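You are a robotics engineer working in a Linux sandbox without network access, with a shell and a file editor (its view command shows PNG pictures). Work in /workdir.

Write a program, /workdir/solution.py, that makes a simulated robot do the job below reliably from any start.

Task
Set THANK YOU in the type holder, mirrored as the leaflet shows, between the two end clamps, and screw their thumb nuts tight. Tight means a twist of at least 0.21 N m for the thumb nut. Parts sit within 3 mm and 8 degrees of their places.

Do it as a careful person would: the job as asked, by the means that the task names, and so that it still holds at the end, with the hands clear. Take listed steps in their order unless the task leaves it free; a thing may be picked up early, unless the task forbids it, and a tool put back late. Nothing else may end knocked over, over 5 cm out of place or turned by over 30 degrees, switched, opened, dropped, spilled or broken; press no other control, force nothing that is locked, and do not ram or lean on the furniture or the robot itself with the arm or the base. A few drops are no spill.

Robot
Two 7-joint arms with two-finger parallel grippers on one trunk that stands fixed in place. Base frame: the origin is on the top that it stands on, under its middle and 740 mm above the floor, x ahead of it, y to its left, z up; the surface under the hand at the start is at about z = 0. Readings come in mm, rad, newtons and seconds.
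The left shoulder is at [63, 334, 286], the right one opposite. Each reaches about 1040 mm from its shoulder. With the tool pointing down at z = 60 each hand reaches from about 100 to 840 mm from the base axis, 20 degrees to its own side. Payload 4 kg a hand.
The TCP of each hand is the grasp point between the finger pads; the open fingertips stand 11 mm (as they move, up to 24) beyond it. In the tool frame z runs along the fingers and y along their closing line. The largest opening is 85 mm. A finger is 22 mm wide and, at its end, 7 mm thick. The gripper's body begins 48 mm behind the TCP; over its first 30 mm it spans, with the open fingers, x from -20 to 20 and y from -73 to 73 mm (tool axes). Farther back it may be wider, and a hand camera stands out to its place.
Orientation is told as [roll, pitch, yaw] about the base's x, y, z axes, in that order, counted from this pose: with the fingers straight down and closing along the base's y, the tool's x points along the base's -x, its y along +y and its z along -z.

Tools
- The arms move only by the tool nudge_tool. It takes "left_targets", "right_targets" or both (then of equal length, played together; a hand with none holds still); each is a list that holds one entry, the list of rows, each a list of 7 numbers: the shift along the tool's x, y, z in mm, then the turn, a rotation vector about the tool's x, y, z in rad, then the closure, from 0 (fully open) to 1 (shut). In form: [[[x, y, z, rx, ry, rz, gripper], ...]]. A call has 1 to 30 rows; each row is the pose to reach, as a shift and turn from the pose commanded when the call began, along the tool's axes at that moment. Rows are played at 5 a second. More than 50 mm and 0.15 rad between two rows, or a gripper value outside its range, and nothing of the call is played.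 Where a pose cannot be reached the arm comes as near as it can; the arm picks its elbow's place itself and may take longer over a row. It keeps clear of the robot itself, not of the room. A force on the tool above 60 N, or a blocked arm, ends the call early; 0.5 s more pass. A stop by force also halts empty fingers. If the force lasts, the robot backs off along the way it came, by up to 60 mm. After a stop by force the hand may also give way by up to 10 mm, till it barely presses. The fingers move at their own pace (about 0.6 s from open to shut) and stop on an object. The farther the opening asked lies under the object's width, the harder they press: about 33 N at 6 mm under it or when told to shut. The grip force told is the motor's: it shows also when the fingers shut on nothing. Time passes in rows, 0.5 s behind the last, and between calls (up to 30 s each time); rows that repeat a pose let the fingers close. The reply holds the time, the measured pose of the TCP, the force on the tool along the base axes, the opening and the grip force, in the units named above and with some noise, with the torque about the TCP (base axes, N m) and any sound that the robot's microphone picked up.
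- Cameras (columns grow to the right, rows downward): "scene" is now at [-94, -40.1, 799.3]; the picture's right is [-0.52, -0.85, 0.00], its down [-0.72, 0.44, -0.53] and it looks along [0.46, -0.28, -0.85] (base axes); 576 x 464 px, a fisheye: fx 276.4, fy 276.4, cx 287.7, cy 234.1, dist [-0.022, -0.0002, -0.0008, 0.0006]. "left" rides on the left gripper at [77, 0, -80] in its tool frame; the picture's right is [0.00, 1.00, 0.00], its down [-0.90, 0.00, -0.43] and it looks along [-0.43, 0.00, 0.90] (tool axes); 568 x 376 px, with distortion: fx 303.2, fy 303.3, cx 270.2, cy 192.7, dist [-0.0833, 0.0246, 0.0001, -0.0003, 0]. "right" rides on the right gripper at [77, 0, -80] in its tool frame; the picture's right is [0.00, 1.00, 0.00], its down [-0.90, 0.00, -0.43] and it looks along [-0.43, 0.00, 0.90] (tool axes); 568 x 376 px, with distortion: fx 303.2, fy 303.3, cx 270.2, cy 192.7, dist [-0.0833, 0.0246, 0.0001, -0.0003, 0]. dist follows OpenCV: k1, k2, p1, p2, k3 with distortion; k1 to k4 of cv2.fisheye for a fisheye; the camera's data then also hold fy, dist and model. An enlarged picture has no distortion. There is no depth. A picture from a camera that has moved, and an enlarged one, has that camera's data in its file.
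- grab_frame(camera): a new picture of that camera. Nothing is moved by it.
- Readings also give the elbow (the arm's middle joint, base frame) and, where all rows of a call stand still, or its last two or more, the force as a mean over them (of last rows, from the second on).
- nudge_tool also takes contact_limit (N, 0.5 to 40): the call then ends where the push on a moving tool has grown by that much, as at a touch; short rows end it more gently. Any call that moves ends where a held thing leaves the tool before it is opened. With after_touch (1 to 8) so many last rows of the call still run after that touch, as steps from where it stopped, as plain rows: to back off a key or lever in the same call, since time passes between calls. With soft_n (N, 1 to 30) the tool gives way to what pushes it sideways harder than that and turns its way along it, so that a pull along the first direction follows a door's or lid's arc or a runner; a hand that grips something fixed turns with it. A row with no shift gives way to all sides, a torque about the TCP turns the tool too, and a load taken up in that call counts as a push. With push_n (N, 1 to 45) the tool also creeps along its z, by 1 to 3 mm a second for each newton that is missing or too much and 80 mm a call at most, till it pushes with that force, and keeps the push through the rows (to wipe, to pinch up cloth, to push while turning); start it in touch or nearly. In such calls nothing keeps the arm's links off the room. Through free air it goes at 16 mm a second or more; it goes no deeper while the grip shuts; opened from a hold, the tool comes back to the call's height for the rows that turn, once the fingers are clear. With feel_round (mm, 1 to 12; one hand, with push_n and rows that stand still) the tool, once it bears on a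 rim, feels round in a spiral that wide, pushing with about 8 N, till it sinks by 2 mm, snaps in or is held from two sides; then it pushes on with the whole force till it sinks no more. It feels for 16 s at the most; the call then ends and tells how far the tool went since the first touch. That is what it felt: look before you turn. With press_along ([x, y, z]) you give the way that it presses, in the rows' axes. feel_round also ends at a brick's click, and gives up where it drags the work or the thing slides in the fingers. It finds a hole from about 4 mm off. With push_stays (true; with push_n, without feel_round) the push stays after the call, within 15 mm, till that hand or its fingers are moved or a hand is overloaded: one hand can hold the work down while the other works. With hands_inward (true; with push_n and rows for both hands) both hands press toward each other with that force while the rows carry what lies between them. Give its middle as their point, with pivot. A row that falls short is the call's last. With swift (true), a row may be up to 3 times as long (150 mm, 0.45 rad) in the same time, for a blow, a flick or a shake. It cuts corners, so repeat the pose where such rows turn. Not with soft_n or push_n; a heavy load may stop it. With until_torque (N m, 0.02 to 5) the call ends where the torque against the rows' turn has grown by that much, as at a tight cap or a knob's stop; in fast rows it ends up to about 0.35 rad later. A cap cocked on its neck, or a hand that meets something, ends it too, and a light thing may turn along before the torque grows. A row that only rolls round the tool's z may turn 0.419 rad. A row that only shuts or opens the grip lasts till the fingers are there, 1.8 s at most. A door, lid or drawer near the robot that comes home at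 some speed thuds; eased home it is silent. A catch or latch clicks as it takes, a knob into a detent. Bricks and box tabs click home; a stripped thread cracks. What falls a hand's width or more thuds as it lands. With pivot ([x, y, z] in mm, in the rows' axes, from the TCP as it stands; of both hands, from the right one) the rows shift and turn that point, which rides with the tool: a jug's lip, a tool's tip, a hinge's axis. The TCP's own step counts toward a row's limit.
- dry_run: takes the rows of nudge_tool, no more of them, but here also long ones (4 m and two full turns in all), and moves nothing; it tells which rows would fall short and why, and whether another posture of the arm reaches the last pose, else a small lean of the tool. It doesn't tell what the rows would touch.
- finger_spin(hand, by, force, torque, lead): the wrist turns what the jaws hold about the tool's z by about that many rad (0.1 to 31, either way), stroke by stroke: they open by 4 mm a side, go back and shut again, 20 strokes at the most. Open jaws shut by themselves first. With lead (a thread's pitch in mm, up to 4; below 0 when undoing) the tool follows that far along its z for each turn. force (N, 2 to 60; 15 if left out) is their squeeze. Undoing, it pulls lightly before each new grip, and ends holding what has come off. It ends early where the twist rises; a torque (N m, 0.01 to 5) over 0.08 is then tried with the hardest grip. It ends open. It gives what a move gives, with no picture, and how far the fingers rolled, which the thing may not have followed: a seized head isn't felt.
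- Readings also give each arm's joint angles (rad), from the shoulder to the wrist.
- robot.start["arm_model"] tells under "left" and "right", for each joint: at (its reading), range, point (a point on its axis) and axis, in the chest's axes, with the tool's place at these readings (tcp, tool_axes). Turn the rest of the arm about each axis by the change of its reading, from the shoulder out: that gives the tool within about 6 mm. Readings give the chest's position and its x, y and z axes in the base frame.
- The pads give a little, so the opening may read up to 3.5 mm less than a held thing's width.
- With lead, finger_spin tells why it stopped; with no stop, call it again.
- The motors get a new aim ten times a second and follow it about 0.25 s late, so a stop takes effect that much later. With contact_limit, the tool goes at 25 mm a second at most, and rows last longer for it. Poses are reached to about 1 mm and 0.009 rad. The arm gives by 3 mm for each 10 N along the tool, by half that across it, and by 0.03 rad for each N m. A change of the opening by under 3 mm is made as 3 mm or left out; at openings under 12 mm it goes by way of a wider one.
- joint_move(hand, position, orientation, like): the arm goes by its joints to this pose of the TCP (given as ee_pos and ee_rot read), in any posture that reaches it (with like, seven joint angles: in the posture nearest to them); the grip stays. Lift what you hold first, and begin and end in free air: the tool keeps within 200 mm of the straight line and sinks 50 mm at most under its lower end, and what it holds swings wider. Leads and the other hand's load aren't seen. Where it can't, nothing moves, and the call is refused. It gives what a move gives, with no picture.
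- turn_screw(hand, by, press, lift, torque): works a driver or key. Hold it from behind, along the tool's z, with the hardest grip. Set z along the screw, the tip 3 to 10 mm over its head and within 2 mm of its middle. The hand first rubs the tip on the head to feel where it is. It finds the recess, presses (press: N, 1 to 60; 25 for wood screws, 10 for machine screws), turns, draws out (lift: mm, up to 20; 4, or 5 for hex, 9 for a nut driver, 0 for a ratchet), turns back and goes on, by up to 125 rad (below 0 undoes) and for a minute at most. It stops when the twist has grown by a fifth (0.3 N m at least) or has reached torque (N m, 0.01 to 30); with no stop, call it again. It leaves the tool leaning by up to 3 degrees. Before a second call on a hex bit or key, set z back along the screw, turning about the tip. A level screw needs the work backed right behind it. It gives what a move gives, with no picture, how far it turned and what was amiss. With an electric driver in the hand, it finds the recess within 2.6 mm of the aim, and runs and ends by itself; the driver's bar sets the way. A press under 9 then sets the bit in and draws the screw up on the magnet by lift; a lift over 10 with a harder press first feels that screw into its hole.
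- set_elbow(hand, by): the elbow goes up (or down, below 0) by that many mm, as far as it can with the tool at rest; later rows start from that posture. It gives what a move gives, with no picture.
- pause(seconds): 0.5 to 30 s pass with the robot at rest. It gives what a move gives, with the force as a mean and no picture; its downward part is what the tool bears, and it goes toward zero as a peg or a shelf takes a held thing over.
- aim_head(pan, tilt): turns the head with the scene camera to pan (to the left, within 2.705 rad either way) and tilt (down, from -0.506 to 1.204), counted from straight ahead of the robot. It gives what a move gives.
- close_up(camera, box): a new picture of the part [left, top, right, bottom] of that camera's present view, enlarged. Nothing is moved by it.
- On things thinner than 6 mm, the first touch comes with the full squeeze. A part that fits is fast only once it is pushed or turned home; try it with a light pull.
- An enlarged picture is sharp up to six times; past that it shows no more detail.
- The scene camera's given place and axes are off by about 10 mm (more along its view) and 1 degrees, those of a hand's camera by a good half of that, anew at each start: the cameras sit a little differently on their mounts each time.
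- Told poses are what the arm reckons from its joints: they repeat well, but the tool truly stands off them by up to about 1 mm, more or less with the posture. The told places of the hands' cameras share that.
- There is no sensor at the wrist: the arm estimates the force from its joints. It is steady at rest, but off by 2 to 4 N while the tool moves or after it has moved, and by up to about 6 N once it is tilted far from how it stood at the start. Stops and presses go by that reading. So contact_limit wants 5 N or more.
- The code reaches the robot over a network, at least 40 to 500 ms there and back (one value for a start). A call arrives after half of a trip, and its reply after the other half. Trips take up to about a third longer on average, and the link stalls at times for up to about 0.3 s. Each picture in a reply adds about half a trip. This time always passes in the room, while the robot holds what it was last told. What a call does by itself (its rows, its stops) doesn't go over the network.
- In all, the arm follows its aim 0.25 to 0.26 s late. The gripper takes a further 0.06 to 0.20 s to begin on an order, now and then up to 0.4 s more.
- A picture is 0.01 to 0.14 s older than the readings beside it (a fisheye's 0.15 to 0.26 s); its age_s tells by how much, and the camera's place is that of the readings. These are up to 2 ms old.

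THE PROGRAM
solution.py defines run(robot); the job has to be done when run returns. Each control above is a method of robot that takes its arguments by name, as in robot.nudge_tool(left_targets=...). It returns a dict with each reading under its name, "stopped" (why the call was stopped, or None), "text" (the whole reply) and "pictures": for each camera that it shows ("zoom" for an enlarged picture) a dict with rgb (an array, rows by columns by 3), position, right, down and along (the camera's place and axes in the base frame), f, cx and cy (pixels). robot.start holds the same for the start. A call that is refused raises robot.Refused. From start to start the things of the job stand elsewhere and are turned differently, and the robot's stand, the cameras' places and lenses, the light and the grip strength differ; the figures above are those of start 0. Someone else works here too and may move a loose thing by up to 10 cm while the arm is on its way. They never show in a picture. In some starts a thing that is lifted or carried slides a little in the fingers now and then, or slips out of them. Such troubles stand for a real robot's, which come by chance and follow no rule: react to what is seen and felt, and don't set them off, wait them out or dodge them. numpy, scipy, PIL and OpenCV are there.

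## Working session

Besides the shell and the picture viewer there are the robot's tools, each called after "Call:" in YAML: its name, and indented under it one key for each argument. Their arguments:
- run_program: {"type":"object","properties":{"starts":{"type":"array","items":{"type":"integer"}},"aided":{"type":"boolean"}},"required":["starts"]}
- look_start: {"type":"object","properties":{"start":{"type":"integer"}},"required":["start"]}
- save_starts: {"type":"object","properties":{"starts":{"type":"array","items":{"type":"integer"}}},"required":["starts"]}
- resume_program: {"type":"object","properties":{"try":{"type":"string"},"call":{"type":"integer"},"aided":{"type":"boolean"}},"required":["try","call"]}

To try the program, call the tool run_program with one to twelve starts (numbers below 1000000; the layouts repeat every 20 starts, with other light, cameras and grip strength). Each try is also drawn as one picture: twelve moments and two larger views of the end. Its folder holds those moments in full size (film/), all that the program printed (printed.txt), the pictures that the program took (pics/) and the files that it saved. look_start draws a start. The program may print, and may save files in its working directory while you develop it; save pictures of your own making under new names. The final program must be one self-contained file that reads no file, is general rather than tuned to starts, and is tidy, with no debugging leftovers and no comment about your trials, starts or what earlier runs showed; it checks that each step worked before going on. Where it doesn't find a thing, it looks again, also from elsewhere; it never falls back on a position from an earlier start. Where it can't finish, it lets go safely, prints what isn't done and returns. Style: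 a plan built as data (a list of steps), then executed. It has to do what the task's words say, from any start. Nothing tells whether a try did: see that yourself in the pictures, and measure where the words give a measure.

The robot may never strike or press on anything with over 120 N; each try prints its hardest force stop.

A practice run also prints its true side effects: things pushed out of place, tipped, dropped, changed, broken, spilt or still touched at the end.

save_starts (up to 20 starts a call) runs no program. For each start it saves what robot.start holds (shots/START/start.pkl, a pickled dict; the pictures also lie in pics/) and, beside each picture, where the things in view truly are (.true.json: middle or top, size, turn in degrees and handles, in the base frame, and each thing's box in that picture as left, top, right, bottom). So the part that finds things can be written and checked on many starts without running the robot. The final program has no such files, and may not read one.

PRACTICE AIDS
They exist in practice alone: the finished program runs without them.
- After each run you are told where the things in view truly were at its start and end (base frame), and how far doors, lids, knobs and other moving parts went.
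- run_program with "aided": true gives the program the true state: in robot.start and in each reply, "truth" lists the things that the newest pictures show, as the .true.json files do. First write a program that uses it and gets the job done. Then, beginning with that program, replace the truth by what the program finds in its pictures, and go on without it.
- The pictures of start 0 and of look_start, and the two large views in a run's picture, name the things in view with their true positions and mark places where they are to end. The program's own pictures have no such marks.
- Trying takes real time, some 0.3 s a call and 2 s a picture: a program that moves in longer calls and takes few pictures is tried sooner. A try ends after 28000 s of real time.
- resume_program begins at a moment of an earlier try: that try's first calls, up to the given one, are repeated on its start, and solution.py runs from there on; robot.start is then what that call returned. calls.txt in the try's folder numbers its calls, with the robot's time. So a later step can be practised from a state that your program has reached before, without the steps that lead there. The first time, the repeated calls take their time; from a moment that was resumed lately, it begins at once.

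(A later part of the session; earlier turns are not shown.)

Call:
run_program:
  starts: [112,113,114,116,117,118,119,143,151,148,149,150]
  aided: false

```text
start 112: the program ran to its end; ended at 1653 s after 586 calls; force stops 0; side effects: none; picture: runs/027_start112/film.png
truly, at the start (base frame, mm): letter t block middle [249.0, -50.0, 14.0], turned -48.0 degrees; letter h block middle [315.0, 515.0, 14.0], turned -42.0 degrees; letter a block middle [293.0, 285.0, 14.0], turned 132.0 degrees; letter n block middle [603.0, 300.0, 14.0], turned -10.0 degrees; letter k block middle [192.0, 207.0, 14.0], turned -41.0 degrees; heart block middle [375.0, 369.0, 14.0], turned 142.0 degrees; letter y block middle [228.0, 243.0, 14.0], turned -158.0 degrees; letter o block middle [803.0, 394.0, 14.0], turned -55.0 degrees; letter u block middle [97.0, -43.0, 14.0], turned 45.0 degrees; heart block middle [355.0, 310.0, 14.0], turned -166.0 degrees; end clamp middle [618.0, 440.0, 5.0], turned 29.0 degrees; end clamp middle [130.0, 64.0, 5.0], turned 147.0 degrees; thumb nut middle [172.0, -95.0, 7.0], turned -153.0 degrees; leaflet middle [505.0, -6.0, 133.0], turned -132.0 degrees
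truly, at the end (base frame, mm): letter t block middle [249.0, -50.0, 14.0], turned -48.0 degrees; letter h block middle [315.0, 515.0, 14.0], turned -42.0 degrees; letter a block middle [293.0, 285.0, 14.0], turned 132.0 degrees; letter n block middle [603.0, 300.0, 14.0], turned -10.0 degrees; letter k block middle [192.0, 207.0, 14.0], turned -41.0 degrees; heart block middle [375.0, 369.0, 14.0], turned 142.0 degrees; letter y block middle [228.0, 243.0, 14.0], turned -158.0 degrees; letter o block middle [803.0, 394.0, 14.0], turned -55.0 degrees; letter u block middle [97.0, -43.0, 14.0], turned 45.0 degrees; heart block middle [355.0, 310.0, 14.0], turned -166.0 degrees; end clamp middle [469.0, 294.0, 17.0], turned 45.0 degrees; end clamp middle [219.0, 58.0, 5.0], turned -124.0 degrees; thumb nut middle [172.0, -95.0, 7.0], turned -153.0 degrees; leaflet middle [505.0, -6.0, 133.0], turned -132.0 degrees
136 Setback: the clamp does not go over the stud.
162 Setback: the clamp does not go over the stud.
188 Setback: the clamp does not go over the stud.
214 Setback: the clamp does not go over the stud.
240 Setback: the clamp does not go over the stud.
266 Setback: the clamp does not go over the stud.
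292 Setback: the clamp does not go over the stud.
318 Setback: the clamp does not go over the stud.
344 Setback: the clamp does not go over the stud.
370 Setback: the clamp does not go over the stud.
396 Setback: the clamp does not go over the stud.
422 Setback: the clamp does not go over the stud.
448 Setback: the clamp does not go over the stud.
474 Setback: the clamp does not go over the stud.
500 Setback: the clamp does not go over the stud.
526 Setback: the clamp does not go over the stud.
552 Setback: the clamp does not go over the stud.
578 Setback: the clamp does not go over the stud.
578 Giving up: all attempts to hang the clamp at x 100, y 0 have failed.
end 586 1652.6

start 113: the program ran to its end; ended at 881 s after 387 calls; force stops 0; side effects: none; picture: runs/027_start113/film.png
truly, at the start (base frame, mm): letter t block middle [404.0, -390.0, 14.0], turned -66.0 degrees; letter h block middle [380.0, 115.0, 14.0], turned -7.0 degrees; letter a block middle [557.0, -455.0, 14.0], turned 33.0 degrees; letter n block middle [268.0, -325.0, 14.0], turned -92.0 degrees; letter k block middle [385.0, -516.0, 14.0], turned 87.0 degrees; heart block middle [246.0, -257.0, 14.0], turned 175.0 degrees; letter y block middle [239.0, -405.0, 14.0], turned 37.0 degrees; letter o block middle [295.0, -74.0, 14.0], turned 53.0 degrees; letter u block middle [682.0, -310.0, 14.0], turned -55.0 degrees; heart block middle [582.0, -282.0, 14.0], turned -106.0 degrees; end clamp middle [133.0, 7.0, 5.0], turned 123.0 degrees; end clamp middle [575.0, -610.0, 5.0], turned 10.0 degrees; thumb nut middle [224.0, -43.0, 7.0], turned -172.0 degrees; thumb nut middle [736.0, -471.0, 7.0], turned 38.0 degrees; leaflet middle [619.0, -56.0, 133.0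], turned -46.0 degrees
truly, at the end (base frame, mm): letter t block middle [460.0, -245.0, 26.0], turned -45.0 degrees; letter h block middle [443.0, -227.0, 26.0], turned -45.0 degrees; letter a block middle [426.0, -211.0, 26.0], turned -45.0 degrees; letter n block middle [408.0, -192.0, 26.0], turned -45.0 degrees; letter k block middle [391.0, -175.0, 26.0], turned -45.0 degrees; heart block middle [420.0, -285.0, 26.0], turned -44.0 degrees; letter y block middle [402.0, -266.0, 26.0], turned -45.0 degrees; letter o block middle [385.0, -250.0, 26.0], turned 136.0 degrees; letter u block middle [368.0, -232.0, 26.0], turned -44.0 degrees; heart block middle [351.0, -216.0, 26.0], turned -44.0 degrees; end clamp middle [469.0, -294.0, 17.0], turned -45.0 degrees; end clamp middle [342.0, -167.0, 17.0], turned 135.0 degrees; thumb nut middle [335.0, -160.0, 29.0], turned 170.0 degrees; thumb nut middle [477.0, -301.0, 29.0], turned 20.0 degrees; leaflet middle [619.0, -56.0, 133.0], turned -46.0 degrees
78 Setback: the fingers did not get hold of the clamp.
229 Setback: there is no way to take the U.
end 387 881.2

start 114: the program ran to its end; ended at 767 s after 327 calls; force stops 0; side effects: none; picture: runs/027_start114/film.png
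truly, at the start (base frame, mm): letter t block middle [430.0, -80.0, 14.0], turned -35.0 degrees; letter h block middle [367.0, -313.0, 14.0], turned -89.0 degrees; letter a block middle [523.0, -365.0, 14.0], turned -84.0 degrees; letter n block middle [254.0, -331.0, 14.0], turned 136.0 degrees; letter k block middle [556.0, -316.0, 14.0], turned -171.0 degrees; heart block middle [333.0, 74.0, 14.0], turned 121.0 degrees; letter y block middle [359.0, -386.0, 14.0], turned -15.0 degrees; letter o block middle [251.0, -143.0, 14.0], turned 25.0 degrees; letter u block middle [575.0, -243.0, 14.0], turned 33.0 degrees; heart block middle [513.0, -161.0, 14.0], turned -137.0 degrees; end clamp middle [180.0, -61.0, 5.0], turned 84.0 degrees; end clamp middle [576.0, -446.0, 5.0], turned -116.0 degrees; thumb nut middle [351.0, 149.0, 7.0], turned -47.0 degrees; thumb nut middle [663.0, -337.0, 7.0], turned -72.0 degrees; leaflet middle [596.0, -41.0, 133.0], turned -45.0 degrees
truly, at the end (base frame, mm): letter t block middle [460.0, -245.0, 26.0], turned -44.0 degrees; letter h block middle [443.0, -227.0, 26.0], turned -45.0 degrees; letter a block middle [426.0, -210.0, 26.0], turned -45.0 degrees; letter n block middle [408.0, -192.0, 26.0], turned 135.0 degrees; letter k block middle [391.0, -175.0, 26.0], turned -45.0 degrees; heart block middle [420.0, -286.0, 26.0], turned -45.0 degrees; letter y block middle [402.0, -267.0, 26.0], turned -45.0 degrees; letter o block middle [385.0, -249.0, 26.0], turned -45.0 degrees; letter u block middle [367.0, -233.0, 26.0], turned -45.0 degrees; heart block middle [351.0, -215.0, 26.0], turned -45.0 degrees; end clamp middle [342.0, -167.0, 17.0], turned 135.0 degrees; end clamp middle [470.0, -294.0, 17.0],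 turned -44.0 degrees; thumb nut middle [477.0, -301.0, 29.0], turned -65.0 degrees; thumb nut middle [335.0, -160.0, 29.0], turned -92.0 degrees; leaflet middle [596.0, -41.0, 133.0], turned -45.0 degrees
end 327 766.6

start 116: the program ran to its end; ended at 853 s after 374 calls; force stops 0; side effects: none; picture: runs/027_start116/film.png
truly, at the start (base frame, mm): letter t block middle [411.0, -201.0, 14.0], turned -33.0 degrees; letter h block middle [107.0, 128.0, 14.0], turned -172.0 degrees; letter a block middle [302.0, -379.0, 14.0], turned 89.0 degrees; letter n block middle [282.0, -50.0, 14.0], turned -154.0 degrees; letter k block middle [240.0, -474.0, 14.0], turned -4.0 degrees; heart block middle [161.0, -240.0, 14.0], turned 76.0 degrees; letter y block middle [331.0, -204.0, 14.0], turned 109.0 degrees; letter o block middle [-64.0, -66.0, 14.0], turned -68.0 degrees; letter u block middle [344.0, -76.0, 14.0], turned 22.0 degrees; heart block middle [277.0, 12.0, 14.0], turned -47.0 degrees; end clamp middle [-51.0, 151.0, 5.0], turned -119.0 degrees; end clamp middle [531.0, -348.0, 5.0], turned -45.0 degrees; thumb nut middle [37.0, 232.0, 7.0], turned 97.0 degrees; thumb nut middle [583.0, -267.0, 7.0], turned 137.0 degrees; leaflet middle [399.0, 88.0, 133.0], turned -46.0 degrees
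truly, at the end (base frame, mm): letter t block middle [248.0, -103.0, 26.0], turned -45.0 degrees; letter h block middle [231.0, -85.0, 26.0], turned 135.0 degrees; letter a block middle [213.0, -69.0, 26.0], turned -45.0 degrees; letter n block middle [197.0, -51.0, 26.0], turned 135.0 degrees; letter k block middle [180.0, -34.0, 26.0], turned -45.0 degrees; heart block middle [207.0, -143.0, 26.0], turned -45.0 degrees; letter y block middle [189.0, -125.0, 26.0], turned -45.0 degrees; letter o block middle [173.0, -108.0, 26.0], turned -45.0 degrees; letter u block middle [155.0, -91.0, 26.0], turned -45.0 degrees; heart block middle [139.0, -74.0, 26.0], turned -45.0 degrees; end clamp middle [258.0, -152.0, 17.0], turned -45.0 degrees; end clamp middle [130.0, -26.0, 17.0], turned 134.0 degrees; thumb nut middle [264.0, -160.0, 29.0], turned 160.0 degrees; thumb nut middle [123.0, -18.0, 29.0], turned -118.0 degrees; leaflet middle [399.0, 88.0, 133.0], turned -46.0 degrees
106 Setback: the fingers did not get hold of the K.
280 Setback: the left arm cannot go the way that was planned.
end 374 853.4

start 117: the program ran to its end; ended at 815 s after 323 calls; force stops 0; side effects: none; picture: runs/027_start117/film.png
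truly, at the start (base frame, mm): letter t block middle [264.0, -449.0, 14.0], turned -11.0 degrees; letter h block middle [439.0, -114.0, 14.0], turned -84.0 degrees; letter a block middle [497.0, -166.0, 14.0], turned 157.0 degrees; letter n block middle [38.0, -147.0, 14.0], turned 4.0 degrees; letter k block middle [536.0, -243.0, 14.0], turned -81.0 degrees; heart block middle [171.0, -20.0, 14.0], turned -67.0 degrees; letter y block middle [362.0, -439.0, 14.0], turned -116.0 degrees; letter o block middle [213.0, 72.0, 14.0], turned -160.0 degrees; letter u block middle [639.0, -456.0, 14.0], turned 177.0 degrees; heart block middle [192.0, -202.0, 14.0], turned -140.0 degrees; end clamp middle [98.0, 100.0, 5.0], turned 72.0 degrees; end clamp middle [486.0, -398.0, 5.0], turned -43.0 degrees; thumb nut middle [185.0, 126.0, 7.0], turned -123.0 degrees; thumb nut middle [683.0, -298.0, 7.0], turned -94.0 degrees; leaflet middle [468.0, 59.0, 133.0], turned -44.0 degrees
truly, at the end (base frame, mm): letter t block middle [389.0, -174.0, 26.0], turned -45.0 degrees; letter h block middle [372.0, -156.0, 26.0], turned -45.0 degrees; letter a block middle [354.0, -139.0, 26.0], turned -45.0 degrees; letter n block middle [337.0, -122.0, 26.0], turned -45.0 degrees; letter k block middle [321.0, -105.0, 26.0], turned -45.0 degrees; heart block middle [281.0, -145.0, 26.0], turned -45.0 degrees; letter y block middle [332.0, -196.0, 26.0], turned -45.0 degrees; letter o block middle [315.0, -179.0, 26.0], turned 135.0 degrees; letter u block middle [298.0, -162.0, 26.0], turned -45.0 degrees; heart block middle [349.0, -214.0, 26.0], turned -45.0 degrees; end clamp middle [398.0, -224.0, 17.0], turned -45.0 degrees; end clamp middle [272.0, -97.0, 17.0], turned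 135.0 degrees; thumb nut middle [264.0, -89.0, 29.0], turned -140.0 degrees; thumb nut middle [406.0, -230.0, 29.0], turned -59.0 degrees; leaflet middle [468.0, 59.0, 133.0], turned -44.0 degrees
end 323 815.3

start 118: the program ran to its end; ended at 1500 s after 664 calls; force stops 0; side effects: none; picture: runs/027_start118/film.png
truly, at the start (base frame, mm): letter t block middle [586.0, -487.0, 14.0], turned 179.0 degrees; letter h block middle [328.0, -306.0, 14.0], turned 38.0 degrees; letter a block middle [476.0, -298.0, 14.0], turned 109.0 degrees; letter n block middle [163.0, -98.0, 14.0], turned 141.0 degrees; letter k block middle [608.0, -407.0, 14.0], turned -88.0 degrees; heart block middle [204.0, 193.0, 14.0], turned 114.0 degrees; letter y block middle [305.0, -462.0, 14.0], turned 43.0 degrees; letter o block middle [65.0, -119.0, 14.0], turned 5.0 degrees; letter u block middle [228.0, -230.0, 14.0], turned -80.0 degrees; heart block middle [51.0, 221.0, 14.0], turned -156.0 degrees; end clamp middle [123.0, 114.0, 5.0], turned 144.0 degrees; end clamp middle [498.0, -401.0, 5.0], turned -66.0 degrees; thumb nut middle [253.0, 115.0, 7.0], turned -112.0 degrees; leaflet middle [509.0, -61.0, 133.0], turned -41.0 degrees
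truly, at the end (base frame, mm): letter t block middle [389.0, -174.0, 26.0], turned -45.0 degrees; letter h block middle [372.0, -156.0, 26.0], turned -45.0 degrees; letter a block middle [355.0, -139.0, 26.0], turned -45.0 degrees; letter n block middle [338.0, -122.0, 26.0], turned 135.0 degrees; letter k block middle [321.0, -105.0, 26.0], turned -45.0 degrees; heart block middle [280.0, -145.0, 26.0], turned -45.0 degrees; letter y block middle [332.0, -197.0, 26.0], turned -45.0 degrees; letter o block middle [315.0, -180.0, 26.0], turned -45.0 degrees; letter u block middle [297.0, -162.0, 26.0], turned -45.0 degrees; heart block middle [350.0, -214.0, 26.0], turned -45.0 degrees; end clamp middle [272.0, -96.0, 17.0], turned 135.0 degrees; end clamp middle [399.0, -223.0, 17.0], turned -45.0 degrees; thumb nut middle [264.0, -89.0, 29.0], turned -134.0 degrees; thumb nut middle [406.0, -230.0, 29.0], turned -119.0 degrees; leaflet middle [509.0, -61.0, 133.0], turned -41.0 degrees
344 Setback: the clamp does not sit in its place.
372 Setback: the fingers did not get hold of the clamp.
426 Setback: the fingers did not get hold of the clamp.
502 Setback: the fingers did not get hold of the clamp.
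end 664 1499.5

start 119: the program ran to its end; ended at 1160 s after 438 calls; force stops 0; side effects: none; picture: runs/027_start119/film.png
truly, at the start (base frame, mm): letter t block middle [231.0, -499.0, 14.0], turned -19.0 degrees; letter h block middle [387.0, -308.0, 14.0], turned 114.0 degrees; letter a block middle [189.0, -277.0, 14.0], turned 112.0 degrees; letter n block middle [166.0, -206.0, 14.0], turned 95.0 degrees; letter k block middle [337.0, -453.0, 14.0], turned -51.0 degrees; heart block middle [476.0, 71.0, 14.0], turned -130.0 degrees; letter y block middle [278.0, -391.0, 14.0], turned 70.0 degrees; letter o block middle [390.0, -95.0, 14.0], turned -144.0 degrees; letter u block middle [470.0, -541.0, 14.0], turned -109.0 degrees; heart block middle [270.0, -22.0, 14.0], turned 75.0 degrees; end clamp middle [139.0, 174.0, 5.0], turned 110.0 degrees; end clamp middle [299.0, -615.0, 5.0], turned -157.0 degrees; thumb nut middle [245.0, 51.0, 7.0], turned 127.0 degrees; thumb nut middle [428.0, -608.0, 7.0], turned -29.0 degrees; leaflet middle [543.0, -200.0, 133.0], turned -90.0 degrees
truly, at the end (base frame, mm): letter t block middle [303.0, -248.0, 26.0], turned -90.0 degrees; letter h block middle [302.0, -223.0, 26.0], turned 90.0 degrees; letter a block middle [302.0, -199.0, 26.0], turned -90.0 degrees; letter n block middle [302.0, -175.0, 26.0], turned 90.0 degrees; letter k block middle [302.0, -151.0, 26.0], turned -90.0 degrees; heart block middle [246.0, -248.0, 26.0], turned -90.0 degrees; letter y block middle [246.0, -223.0, 26.0], turned -90.0 degrees; letter o block middle [245.0, -199.0, 26.0], turned -90.0 degrees; letter u block middle [245.0, -175.0, 26.0], turned -90.0 degrees; heart block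 middle [245.0, -150.0, 26.0], turned -90.0 degrees; end clamp middle [273.0, -110.0, 17.0], turned 90.0 degrees; end clamp middle [274.0, -290.0, 17.0], turned -90.0 degrees; thumb nut middle [274.0, -100.0, 29.0], turned 129.0 degrees; thumb nut middle [274.0, -300.0, 29.0], turned 4.0 degrees
end 438 1160.1

start 143: the program ran to its end; ended at 1330 s after 423 calls; force stops 0; side effects: none; picture: runs/027_start143/film.png
truly, at the start (base frame, mm): letter t block middle [347.0, -140.0, 14.0], turned 12.0 degrees; letter h block middle [272.0, 457.0, 14.0], turned -172.0 degrees; letter a block middle [236.0, -167.0, 14.0], turned -31.0 degrees; letter n block middle [169.0, 346.0, 14.0], turned -40.0 degrees; letter k block middle [216.0, 153.0, 14.0], turned -61.0 degrees; heart block middle [402.0, 698.0, 14.0], turned 5.0 degrees; letter y block middle [445.0, 267.0, 14.0], turned -23.0 degrees; letter u block middle [442.0, 6.0, 14.0], turned 130.0 degrees; heart block middle [337.0, 463.0, 14.0], turned 160.0 degrees; end clamp middle [218.0, 605.0, 5.0], turned 74.0 degrees; end clamp middle [301.0, -6.0, 5.0], turned -66.0 degrees; thumb nut middle [446.0, 540.0, 7.0], turned 73.0 degrees; thumb nut middle [423.0, -119.0, 7.0], turned 56.0 degrees; leaflet middle [592.0, 268.0, 133.0], turned -88.0 degrees
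truly, at the end (base frame, mm): letter t block middle [352.0, 202.0, 26.0], turned -90.0 degrees; letter h block middle [352.0, 227.0, 26.0], turned -90.0 degrees; letter a block middle [353.0, 251.0, 26.0], turned -90.0 degrees; letter n block middle [353.0, 275.0, 26.0], turned -90.0 degrees; letter k block middle [353.0, 299.0, 26.0], turned -90.0 degrees; heart block middle [295.0, 202.0, 26.0], turned -90.0 degrees; letter y block middle [295.0, 226.0, 26.0], turned -90.0 degrees; letter o block middle [296.0, 250.0, 26.0], turned -91.0 degrees; letter u block middle [296.0, 274.0, 26.0], turned -91.0 degrees; heart block middle [295.0, 298.0, 26.0], turned -90.0 degrees; end clamp middle [324.0, 340.0, 17.0], turned 90.0 degrees; end clamp middle [325.0, 160.0, 17.0], turned -90.0 degrees; thumb nut middle [324.0, 350.0, 29.0], turned 103.0 degrees; thumb nut middle [324.0, 150.0, 29.0], turned 46.0 degrees
end 423 1330.1

start 151: the program ran to its end; ended at 917 s after 402 calls; force stops 0; side effects: none; picture: runs/027_start151/film.png
truly, at the start (base frame, mm): letter t block middle [167.0, -293.0, 14.0], turned -58.0 degrees; letter h block middle [381.0, -17.0, 14.0], turned 107.0 degrees; letter a block middle [306.0, -512.0, 14.0], turned 108.0 degrees; letter n block middle [247.0, -29.0, 14.0], turned -179.0 degrees; letter k block middle [160.0, -345.0, 14.0], turned -66.0 degrees; heart block middle [211.0, -137.0, 14.0], turned -157.0 degrees; letter y block middle [562.0, -479.0, 14.0], turned 58.0 degrees; letter o block middle [408.0, -96.0, 14.0], turned 54.0 degrees; letter u block middle [249.0, -539.0, 14.0], turned -30.0 degrees; heart block middle [415.0, -236.0, 14.0], turned 99.0 degrees; end clamp middle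 [154.0, 59.0, 5.0], turned 94.0 degrees; end clamp middle [387.0, -593.0, 5.0], turned 80.0 degrees; thumb nut middle [487.0, 104.0, 7.0], turned -61.0 degrees; thumb nut middle [443.0, -679.0, 7.0], turned -112.0 degrees; leaflet middle [559.0, -227.0, 133.0], turned -94.0 degrees
truly, at the end (base frame, mm): letter t block middle [352.0, -297.0, 26.0], turned -90.0 degrees; letter h block middle [353.0, -273.0, 26.0], turned 90.0 degrees; letter a block middle [352.0, -249.0, 26.0], turned -90.0 degrees; letter n block middle [352.0, -225.0, 26.0], turned 90.0 degrees; letter k block middle [352.0, -201.0, 26.0], turned -90.0 degrees; heart block middle [295.0, -201.0, 26.0], turned -90.0 degrees; letter y block middle [296.0, -273.0, 26.0], turned -89.0 degrees; letter o block middle [295.0, -249.0, 26.0], turned 91.0 degrees; letter u block middle [295.0, -225.0, 26.0], turned -90.0 degrees; heart block middle [295.0, -298.0, 26.0], turned -89.0 degrees; end clamp middle [324.0, -160.0, 17.0], turned 90.0 degrees; end clamp middle [324.0, -340.0, 17.0], turned -90.0 degrees; thumb nut middle [324.0, -150.0, 29.0], turned -106.0 degrees; thumb nut middle [324.0, -350.0, 29.0], turned -42.0 degrees
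97 Setback: the fingers did not get hold of the K.
end 402 916.9

start 148: the program ran to its end; ended at 1165 s after 457 calls; force stops 0; side effects: none; picture: runs/027_start148/film.png
truly, at the start (base frame, mm): letter t block middle [539.0, -185.0, 14.0], turned 21.0 degrees; letter h block middle [111.0, 25.0, 14.0], turned -154.0 degrees; letter a block middle [184.0, -216.0, 14.0], turned 74.0 degrees; letter n block middle [111.0, -67.0, 14.0], turned 133.0 degrees; letter k block middle [269.0, -383.0, 14.0], turned -23.0 degrees; heart block middle [216.0, 153.0, 14.0], turned 8.0 degrees; letter y block middle [624.0, -385.0, 14.0], turned 123.0 degrees; letter o block middle [83.0, -156.0, 14.0], turned -11.0 degrees; letter u block middle [516.0, -240.0, 14.0], turned 15.0 degrees; heart block middle [271.0, 62.0, 14.0], turned 117.0 degrees; end clamp middle [-40.0, 102.0, 5.0], turned 120.0 degrees; end clamp middle [490.0, -364.0, 5.0], turned -9.0 degrees; thumb nut middle [-1.0, 249.0, 7.0], turned -99.0 degrees; thumb nut middle [450.0, -227.0, 7.0], turned 41.0 degrees; leaflet middle [454.0, 101.0, 133.0], turned -45.0 degrees
truly, at the end (base frame, mm): letter t block middle [318.0, -103.0, 26.0], turned -45.0 degrees; letter h block middle [301.0, -86.0, 26.0], turned 135.0 degrees; letter a block middle [284.0, -68.0, 26.0], turned -45.0 degrees; letter n block middle [266.0, -51.0, 26.0], turned 135.0 degrees; letter k block middle [249.0, -34.0, 26.0], turned -45.0 degrees; heart block middle [277.0, -143.0, 26.0], turned -45.0 degrees; letter y block middle [261.0, -125.0, 26.0], turned -45.0 degrees; letter o block middle [243.0, -108.0, 26.0], turned -45.0 degrees; letter u block middle [226.0, -91.0, 26.0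], turned -45.0 degrees; heart block middle [210.0, -74.0, 26.0], turned -45.0 degrees; end clamp middle [328.0, -152.0, 17.0], turned -45.0 degrees; end clamp middle [200.0, -26.0, 17.0], turned 135.0 degrees; thumb nut middle [335.0, -160.0, 29.0], turned -46.0 degrees; thumb nut middle [194.0, -18.0, 29.0], turned 45.0 degrees
328 Setback: the fingers did not get hold of the heart.
349 Setback: the heart does not sit in the fingers as it should.
352 Setback: the spot on the table is taken.
end 457 1164.5

start 149: the program ran to its end; ended at 981 s after 387 calls; force stops 0; side effects: none; picture: runs/027_start149/film.png
truly, at the start (base frame, mm): letter t block middle [254.0, -360.0, 14.0], turned 171.0 degrees; letter h block middle [120.0, -92.0, 14.0], turned -13.0 degrees; letter a block middle [496.0, -322.0, 14.0], turned 96.0 degrees; letter n block middle [271.0, 222.0, 14.0], turned -119.0 degrees; letter k block middle [296.0, -405.0, 14.0], turned 126.0 degrees; heart block middle [163.0, -288.0, 14.0], turned -49.0 degrees; letter y block middle [412.0, -170.0, 14.0], turned -69.0 degrees; letter o block middle [209.0, -79.0, 14.0], turned -140.0 degrees; letter u block middle [473.0, -616.0, 14.0], turned -141.0 degrees; heart block middle [262.0, -59.0, 14.0], turned 69.0 degrees; end clamp middle [68.0, 86.0, 5.0], turned 22.0 degrees; end clamp middle [434.0, -492.0, 5.0], turned -24.0 degrees; thumb nut middle [281.0, 96.0, 7.0], turned 156.0 degrees; thumb nut middle [734.0, -337.0, 7.0], turned 74.0 degrees; leaflet middle [526.0, -84.0, 133.0], turned -47.0 degrees
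truly, at the end (base frame, mm): letter t block middle [389.0, -244.0, 26.0], turned -45.0 degrees; letter h block middle [372.0, -227.0, 26.0], turned -45.0 degrees; letter a block middle [355.0, -210.0, 26.0], turned -45.0 degrees; letter n block middle [338.0, -193.0, 26.0], turned -45.0 degrees; letter k block middle [321.0, -176.0, 26.0], turned -45.0 degrees; heart block middle [349.0, -284.0, 26.0], turned -44.0 degrees; letter y block middle [331.0, -267.0, 26.0], turned -45.0 degrees; letter o block middle [314.0, -250.0, 26.0], turned 135.0 degrees; letter u block middle [297.0, -233.0, 26.0], turned -45.0 degrees; heart block middle [280.0, -216.0, 26.0], turned -45.0 degrees; end clamp middle [399.0, -294.0, 17.0], turned -45.0 degrees; end clamp middle [271.0, -167.0, 17.0], turned 135.0 degrees; thumb nut middle [264.0, -160.0, 29.0], turned 141.0 degrees; thumb nut middle [406.0, -301.0, 29.0], turned 56.0 degrees; leaflet middle [526.0, -84.0, 133.0], turned -47.0 degrees
139 Setback: the left arm cannot go the way that was planned.
end 387 980.6

start 150: the program ran to its end; ended at 788 s after 326 calls; force stops 0; side effects: none; picture: runs/027_start150/film.png
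truly, at the start (base frame, mm): letter t block middle [463.0, -491.0, 14.0], turned -99.0 degrees; letter h block middle [246.0, 69.0, 14.0], turned 5.0 degrees; letter a block middle [424.0, -429.0, 14.0], turned 4.0 degrees; letter n block middle [218.0, -123.0, 14.0], turned -106.0 degrees; letter k block middle [508.0, -190.0, 14.0], turned 129.0 degrees; heart block middle [242.0, -34.0, 14.0], turned 59.0 degrees; letter y block middle [796.0, -335.0, 14.0], turned -64.0 degrees; letter o block middle [325.0, -315.0, 14.0], turned -24.0 degrees; letter u block middle [668.0, -424.0, 14.0], turned 136.0 degrees; heart block middle [437.0, -129.0, 14.0], turned 44.0 degrees; end clamp middle [93.0, -105.0, 5.0], turned 164.0 degrees; end clamp middle [721.0, -511.0, 5.0], turned -69.0 degrees; thumb nut middle [147.0, 118.0, 7.0], turned -35.0 degrees; thumb nut middle [594.0, -479.0, 7.0], turned 8.0 degrees; leaflet middle [581.0, -54.0, 133.0], turned -49.0 degrees
truly, at the end (base frame, mm): letter t block middle [461.0, -245.0, 26.0], turned -45.0 degrees; letter h block middle [442.0, -226.0, 26.0], turned -45.0 degrees; letter a block middle [425.0, -209.0, 26.0], turned -45.0 degrees; letter n block middle [408.0, -192.0, 26.0], turned -45.0 degrees; letter k block middle [391.0, -175.0, 26.0], turned -45.0 degrees; heart block middle [420.0, -285.0, 26.0], turned -45.0 degrees; letter y block middle [403.0, -268.0, 26.0], turned -45.0 degrees; letter o block middle [385.0, -250.0, 26.0], turned -45.0 degrees; letter u block middle [368.0, -233.0, 26.0], turned -45.0 degrees; heart block middle [351.0, -216.0, 26.0], turned -45.0 degrees; end clamp middle [342.0, -167.0, 17.0], turned 135.0 degrees; end clamp middle [470.0, -294.0, 17.0], turned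 -45.0 degrees; thumb nut middle [477.0, -301.0, 29.0], turned -11.0 degrees; thumb nut middle [335.0, -160.0, 29.0], turned 56.0 degrees
end 326 788.4
```

```bash
cd /workdir; cat lg.sh; ./lg.sh 027_start112 85 165 230; cat tmp/kin_all.txt | grep -v "^START\|views" | head; grep -c START tmp/kin_all.txt
```

```text
#!/bin/sh
# lg.sh RUN FROM TO [WIDTH]
awk -v a=$2 -v b=$3 '/^\[/{n=substr($1,2)+0} {if(n>=a&&n<=b)print}' /workdir/runs/$1/log.txt | sed -E 's/ q \[[^]]*\]//; s/ cpu [0-9.]+//; s/ t[0-9]+ r[0-9]+\]/]/; s/ +/ /g' | cut -c1-${4:-170}
[85] nudge r 8 [102.2, 67.3, 149.5] [-0.004, 0.0, 0.526] F [-1.3, 0.6, 0.4] w 36.0 2.0 
[86] notice T[236, -56, -45] clamp[108, 64, 144] nut[157, -99, -135] | A H K N O T U Y clamp heart heart nut nut unseen 261
[86] blobs 13 [[121.0, 54.0], [123.0, 52.0], [118.0, 56.0], [127.0, 52.0], [127.0, 47.0]]
[88] nudge l 18 [39.5, 786.1, 305.8] [0.0, 0.004, -3.102] F [-0.8, -0.8, -0.1] w 36.9 4.7 
[89] set_e l 0 {'by': 300} [39.2, 786.2, 306.0] [0.0, 0.004, -3.102] F [-1.9, -0.7, 0.0] w 36.9 1.2 ['left hand out of reach, approached as far as the arm can: row 1']
[91] nudge l 2 [-47.3, 777.1, 328.8] [0.0, 0.002, -2.836] F [0.7, 0.1, 2.2] w 36.3 0.8 
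[93] nudge l 2 [10.1, 787.0, 330.3] [0.0, 0.0, -2.957] F [-2.4, -1.5, 0.6] w 36.9 1.6 
[95] nudge r 15 [130.2, 117.4, 150.0] [-0.003, 0.002, -1.571] F [-1.4, -0.9, 0.2] w 36.0 3.1 
[96] notice clamp[120, 87, 144] | A H K N O T U Y clamp heart heart nut nut unseen 250
[96] blobs 19 [[133.0, 75.0], [135.0, 77.0], [131.0, 77.0], [133.0, 79.0], [140.0, 73.0]]
[98] nudge r 8 [158.4, 99.5, 149.1] [-0.004, -0.002, -2.62] F [-1.1, 0.0, -0.4] w 36.0 1.6 
[99] notice T[260, -42, -45] clamp[133, 77, 153] nut[183, -86, -135] | A H N O T U Y clamp heart heart nut nut unseen 247
[99] blobs 15 [[152.0, 69.0], [148.0, 69.0], [150.0, 71.0], [146.0, 71.0], [157.0, 64.0]]
[99] locate clamp 4 views seed [129.06 79.2 13.81] -> [115.4 73.02 5. ] z-axis [-0. -0. 1.] x-axis [-0.85 0.53 -0. ] filled 0.36 truth None
[99] plan hang the clamp at x 100, y 0: right RELOC pick [124.28 67.41 22.58 4.15 -0. ] put [101.78 96.78 22.37 4.13 0. ]
[101] nudge r 4 [124.3, 67.1, 92.1] [0.003, 0.002, -2.137] F [0.4, 1.0, 1.2] w 67.3 2.1 
[102] notice clamp[129, 82, 144] U[104, -31, 45] | A H N O T U Y clamp heart heart nut nut unseen 246
[102] EXAMINE clamp [115.4 73.02 5. ]
[104] nudge r 2 [131.6, 101.1, 150.3] [0.0, 0.003, -2.098] F [0.6, -0.7, -1.0] w 67.3 1.0 
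[105] notice T[255, -38, -45] clamp[128, 83, 144] U[104, -31, 45] | A H N O T U Y clamp heart heart nut nut unseen 247
[105] blobs 14 [[144.0, 73.0], [146.0, 75.0], [142.0, 75.0], [140.0, 77.0], [150.0, 71.0]]
[107] nudge r 8 [148.3, 72.6, 150.2] [0.002, 0.0, -3.138] F [-0.6, 0.7, 0.7] w 67.3 1.9 
[108] notice U[110, -42, 45] clamp[134, 70, 144] nut[185, -91, -135] K[205, 207, -36] | A H K N O T U Y clamp heart heart nut nut unseen 242
[108] blobs 14 [[152.0, 60.0], [150.0, 62.0], [146.0, 62.0], [148.0, 64.0], [159.0, 58.0]]
[110] nudge r 8 [131.6, 44.4, 150.0] [-0.004, -0.002, 2.096] F [-0.1, 0.6, -1.0] w 67.3 2.5 
[111] notice U[103, -54, 45] clamp[127, 59, 144] Y[235, 230, -162] | A H N O T U Y clamp heart heart nut nut unseen 241
[111] blobs 18 [[140.0, 52.0], [137.0, 49.0], [144.0, 43.0], [146.0, 45.0], [142.0, 45.0]]
[113] nudge r 20 [104.0, 94.7, 150.4] [0.003, 0.004, -1.454] F [0.0, -1.9, -0.4] w 67.3 4.3 
[115] nudge r 3 [98.7, 102.0, 149.8] [-0.002, 0.0, -1.045] F [0.3, -0.9, 0.0] w 67.3 1.1 
[116] notice clamp[114, 83, 144] T[242, -39, -45] K[185, 218, -36] | A H K N O T U Y clamp heart heart nut nut unseen 241
[116] blobs 14 [[131.0, 73.0], [127.0, 73.0], [125.0, 75.0], [123.0, 77.0], [133.0, 66.0]]
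[116] locate clamp 4 views seed [133.28 66.46 13.82] -> [131.83 69.5 5. ] z-axis [-0. -0. 1.] x-axis [-0.86 0.52 -0. ] filled 0.35 truth None
[116] plan hang the clamp at x 100, y 0: right final pick [131.83 69.5 26.13 2.6 0. ] put [326.47 151.65 38.09 3.93 0. ]
[118] nudge r 19 [131.7, 69.3, 92.0] [0.002, 0.002, 2.599] F [-0.2, 0.8, 0.4] w 36.0 4.0 
[119] fit share 1.00 n 120 d [-2.86 5.35 -0.01 -0. -0.08 -1.58] at [131.52 63.44 -0.01 2.57]
[120] nudge r 18 {'contact_limit': 14} [131.3, 63.3, 25.7] [0.002, 0.002, 2.576] F [-0.1, -0.6, 0.1] w 36.0 3.4 
[121] nudge r 1 [131.2, 63.2, 26.6] [0.002, 0.002, 2.576] F [-0.6, -0.3, -1.0] w 26.0 1.6 
[122] nudge r 2 [131.7, 63.4, 92.0] [0.002, 0.002, 2.576] F [-0.3, -1.0, -1.3] w 26.0 1.3 
[124] nudge r 10 [327.2, 151.2, 92.5] [-0.002, 0.004, -2.363] F [-2.4, -0.6, -1.1] w 26.0 4.2 
[125] fit share 1.00 n 120 d [-0.55 -0.08 -0.57 -0.12 -0.64 -0.23] at [327.57 151.75 65.8 -2.37]
[126] nudge r 15 {'contact_limit': 14} [326.4, 151.9, 59.7] [0.0, 0.016, -2.356] F [0.0, 0.3, -0.1] w 26.0 3.4 ["stopped in row 13 (right hand): the force on the tool changed by as much as was asked; the commanded pose now lies on
[126] lower ((0, 27.5), (0, -1.0)) -> 21.1 part [-1.1 -0.3 21.06 -0.16 0.25 -0.11]
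[127] nudge r 2 {'push_n': 10, 'feel_round': 3} [325.6, 152.5, 56.5] [0.0, 0.014, -2.348] F [-2.8, -4.3, 9.7] w 26.0 23.9 ['the right tool went since the first touch: [-0.6, 1.2, -1.5]']
[127] lower () -> 17.9 part [-0.9 -1.3 17.85 -0.16 0.14 0.35]
[128] nudge r 1 [326.6, 151.7, 90.8] [0.0, 0.014, -2.365] F [0.1, 0.5, -1.4] w 26.0 2.2 
[129] fit share 1.00 n 120 d [-1. -0.09 -0.09 -0.05 11.53 0.04] at [327.86 153.16 64.03 -2.37]
[130] nudge r 15 {'contact_limit': 14} [329.4, 155.2, 57.8] [-0.002, -0.188, -2.356] F [0.1, -0.8, 0.3] w 26.0 4.6 ["stopped in row 13 (right hand): the force on the tool changed by as much as was asked; the commanded pose now lie
[130] lower ((0, 27.5), (0, -1.0)) -> 19.2 part [-1.09 -0.65 19.23 -0.28 0.09 -0.12]
[131] nudge r 2 {'push_n': 10, 'feel_round': 3} [330.1, 157.0, 57.8] [-0.003, -0.188, -2.354] F [-3.2, -2.7, 6.6] w 26.0 26.8 ['the right tool went since the first touch: [0.6, 2.0, 0.0]']
[131] lower () -> 19.2 part [-2.86 -1.45 19.23 -0.34 0.09 -0.01]
[132] nudge r 1 [336.0, 159.9, 90.9] [0.006, -0.192, -2.365] F [-0.7, -1.5, -1.6] w 26.0 2.1 
[133] fit share 1.00 n 120 d [-0.35 -0.06 -0.11 -0.16 0.29 0.03] at [333.65 157.67 64.19 -2.37]
[134] nudge r 15 {'contact_limit': 14} [328.7, 154.8, 57.9] [-0.002, -0.19, -2.355] F [-0.8, -0.6, 0.9] w 26.0 5.5 ["stopped in row 13 (right hand): the force on the tool changed by as much as was asked; the commanded pose now lie
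[134] lower ((0, 27.5), (0, -1.0)) -> 19.2 part [-0.61 -0.92 19.23 -0.44 0.26 -0.03]
[135] nudge r 2 {'push_n': 10, 'feel_round': 3} [329.1, 157.5, 57.8] [-0.001, -0.188, -2.358] F [-2.5, 0.5, 6.3] w 26.0 31.9 ['the right tool went since the first touch: [0.2, 2.6, 0.0]']
[135] lower () -> 19.1 part [-2.85 -2.53 19.12 -0.38 0.38 -0.19]
[136] nudge r 1 [335.6, 159.4, 91.5] [0.004, -0.195, -2.36] F [0.0, -0.1, -1.4] w 26.0 2.7 
Setback: the clamp does not go over the stud.
[138] nudge r 4 [229.0, 73.7, 93.6] [-0.003, -0.188, -2.157] F [0.7, -0.4, -1.5] w 26.0 2.2 
[139] notice | A H K N O T U Y heart heart nut nut unseen 241
[140] nudge r 18 {'contact_limit': 14} [221.9, 63.0, 26.0] [-0.004, -0.194, -2.155] F [-0.6, -0.9, 0.5] w 26.0 6.7 
[140] lower ((0, 25), (0, -1)) -> -0.6 part [-0.18 -0.65 -0.59 -0.56 0.04 -0.05]
[141] nudge r 1 [222.4, 63.3, 25.8] [-0.004, -0.192, -2.155] F [-0.8, -0.8, 0.5] w 36.3 1.5 
[142] nudge r 2 [229.3, 73.7, 92.3] [-0.002, -0.199, -2.155] F [-0.3, -1.1, -1.5] w 36.3 1.1 
[142] plan hang the clamp at x 100, y 0: right final pick [220.23 59.93 26.02 4.13 0. ] put [326.47 151.65 38.09 3.93 0. ]
[144] nudge r 2 [220.1, 60.2, 92.1] [0.002, -0.002, -2.157] F [-0.7, 0.4, -1.1] w 36.3 0.9 
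[145] notice clamp[220, 63, -126] nut[179, -82, -135] | A H K N O T U Y clamp heart heart nut nut unseen 241
[145] fit share 1.00 n 120 d [ 1.61 0.8 -0.02 -0.01 -0.08 2.36] at [219.96 60.99 -0.13 -2.16]
[146] nudge r 18 {'contact_limit': 14} [220.5, 60.8, 25.9] [0.002, -0.003, -2.157] F [-1.4, 0.5, 1.3] w 36.3 4.6 
[147] nudge r 1 [219.9, 61.4, 25.9] [0.002, -0.003, -2.157] F [-1.4, -0.1, 0.9] w 26.0 2.5 
[148] nudge r 2 [219.8, 60.6, 90.8] [0.002, -0.003, -2.157] F [-0.3, 0.4, -1.0] w 26.0 2.1 
[150] nudge r 4 [326.7, 151.4, 91.5] [0.002, 0.0, -2.361] F [-1.3, -0.8, -1.4] w 26.0 2.8 
[151] fit share 0.99 n 120 d [ 0.05 -0.26 -0.17 -0.14 -0.19 -0.14] at [326.52 151.51 65.2 -2.36]
[152] nudge r 15 {'contact_limit': 14} [326.7, 151.6, 58.8] [-0.002, 0.007, -2.36] F [0.1, 0.4, -1.4] w 26.0 4.6 ["stopped in row 12 (right hand): the force on the tool changed by as much as was asked; the commanded pose now lies 
[152] lower ((0, 27.5), (0, -1.0)) -> 20.5 part [-0.26 -0.11 20.55 -0.29 0.18 -0.25]
[153] nudge r 2 {'push_n': 10, 'feel_round': 3} [324.0, 150.8, 57.0] [0.0, 0.016, -2.361] F [2.5, -0.3, 6.8] w 26.0 27.2 ['the right tool went since the first touch: [-2.6, -0.8, -0.8]']
[153] lower () -> 18.7 part [ 1.98 -1.4 18.75 -0.18 0.7 -0.31]
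[154] nudge r 1 [321.1, 150.5, 92.2] [0.0, 0.005, -2.369] F [-0.4, 0.0, -0.7] w 26.0 2.3 
[155] fit share 1.00 n 120 d [-0.25 0.36 -0.27 -0.15 6.47 -0.04] at [321.41 150.66 65.63 -2.37]
[156] nudge r 15 {'contact_limit': 14} [328.8, 153.9, 58.4] [-0.002, -0.107, -2.353] F [-1.3, -1.2, 2.2] w 26.0 3.9 ["stopped in row 13 (right hand): the force on the tool changed by as much as was asked; the commanded pose now li
[156] lower ((0, 27.5), (0, -1.0)) -> 20.0 part [-0.6 0.12 20. -0.43 0.12 0.07]
[157] nudge r 2 {'push_n': 10, 'feel_round': 3} [327.1, 152.4, 58.1] [0.005, -0.106, -2.374] F [1.0, -3.5, 7.1] w 26.0 27.4 ['the right tool went since the first touch: [-1.3, -1.0, 0.0]']
[157] lower () -> 19.7 part [ 1.64 0.11 19.7 -0.03 0.18 -1.09]
[158] nudge r 1 [329.1, 155.0, 93.8] [-0.007, -0.113, -2.363] F [-0.8, -1.2, -1.6] w 26.0 2.3 
[159] fit share 1.00 n 120 d [-0.39 -0.03 -0.05 0.05 0.78 -0.04] at [327.31 153.39 67.32 -2.37]
[160] nudge r 16 {'contact_limit': 14} [327.4, 154.7, 58.1] [0.0, -0.121, -2.356] F [-0.1, 0.4, 1.4] w 26.0 4.9 ["stopped in row 13 (right hand): the force on the tool changed by as much as was asked; the commanded pose now lies o
[160] lower ((0, 27.5), (0, -1.0)) -> 19.7 part [-0.19 -1.42 19.68 -0.26 0.1 -0.13]
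[161] nudge r 2 {'push_n': 10, 'feel_round': 3} [326.2, 152.7, 58.2] [-0.002, -0.11, -2.362] F [1.2, -1.5, 6.9] w 26.0 33.2 ['the right tool went since the first touch: [-1.5, -2.0, -0.1]']
[161] lower () -> 19.8 part [ 1.78 -0.92 19.76 -0.37 0.73 -0.49]
[162] nudge r 1 [327.2, 155.7, 93.0] [0.003, -0.124, -2.37] F [-0.7, -0.7, -2.4] w 26.0 2.3 
Setback: the clamp does not go over the stud.
[164] nudge r 4 [225.9, 67.7, 91.6] [-0.001, -0.12, -2.156] F [0.8, -0.1, -1.2] w 26.0 2.9 
[165] notice | A H K N O T U Y heart heart nut nut unseen 241
    Setback: the right arm has no clear way.
    Setback: the right arm has no clear way.
57
```

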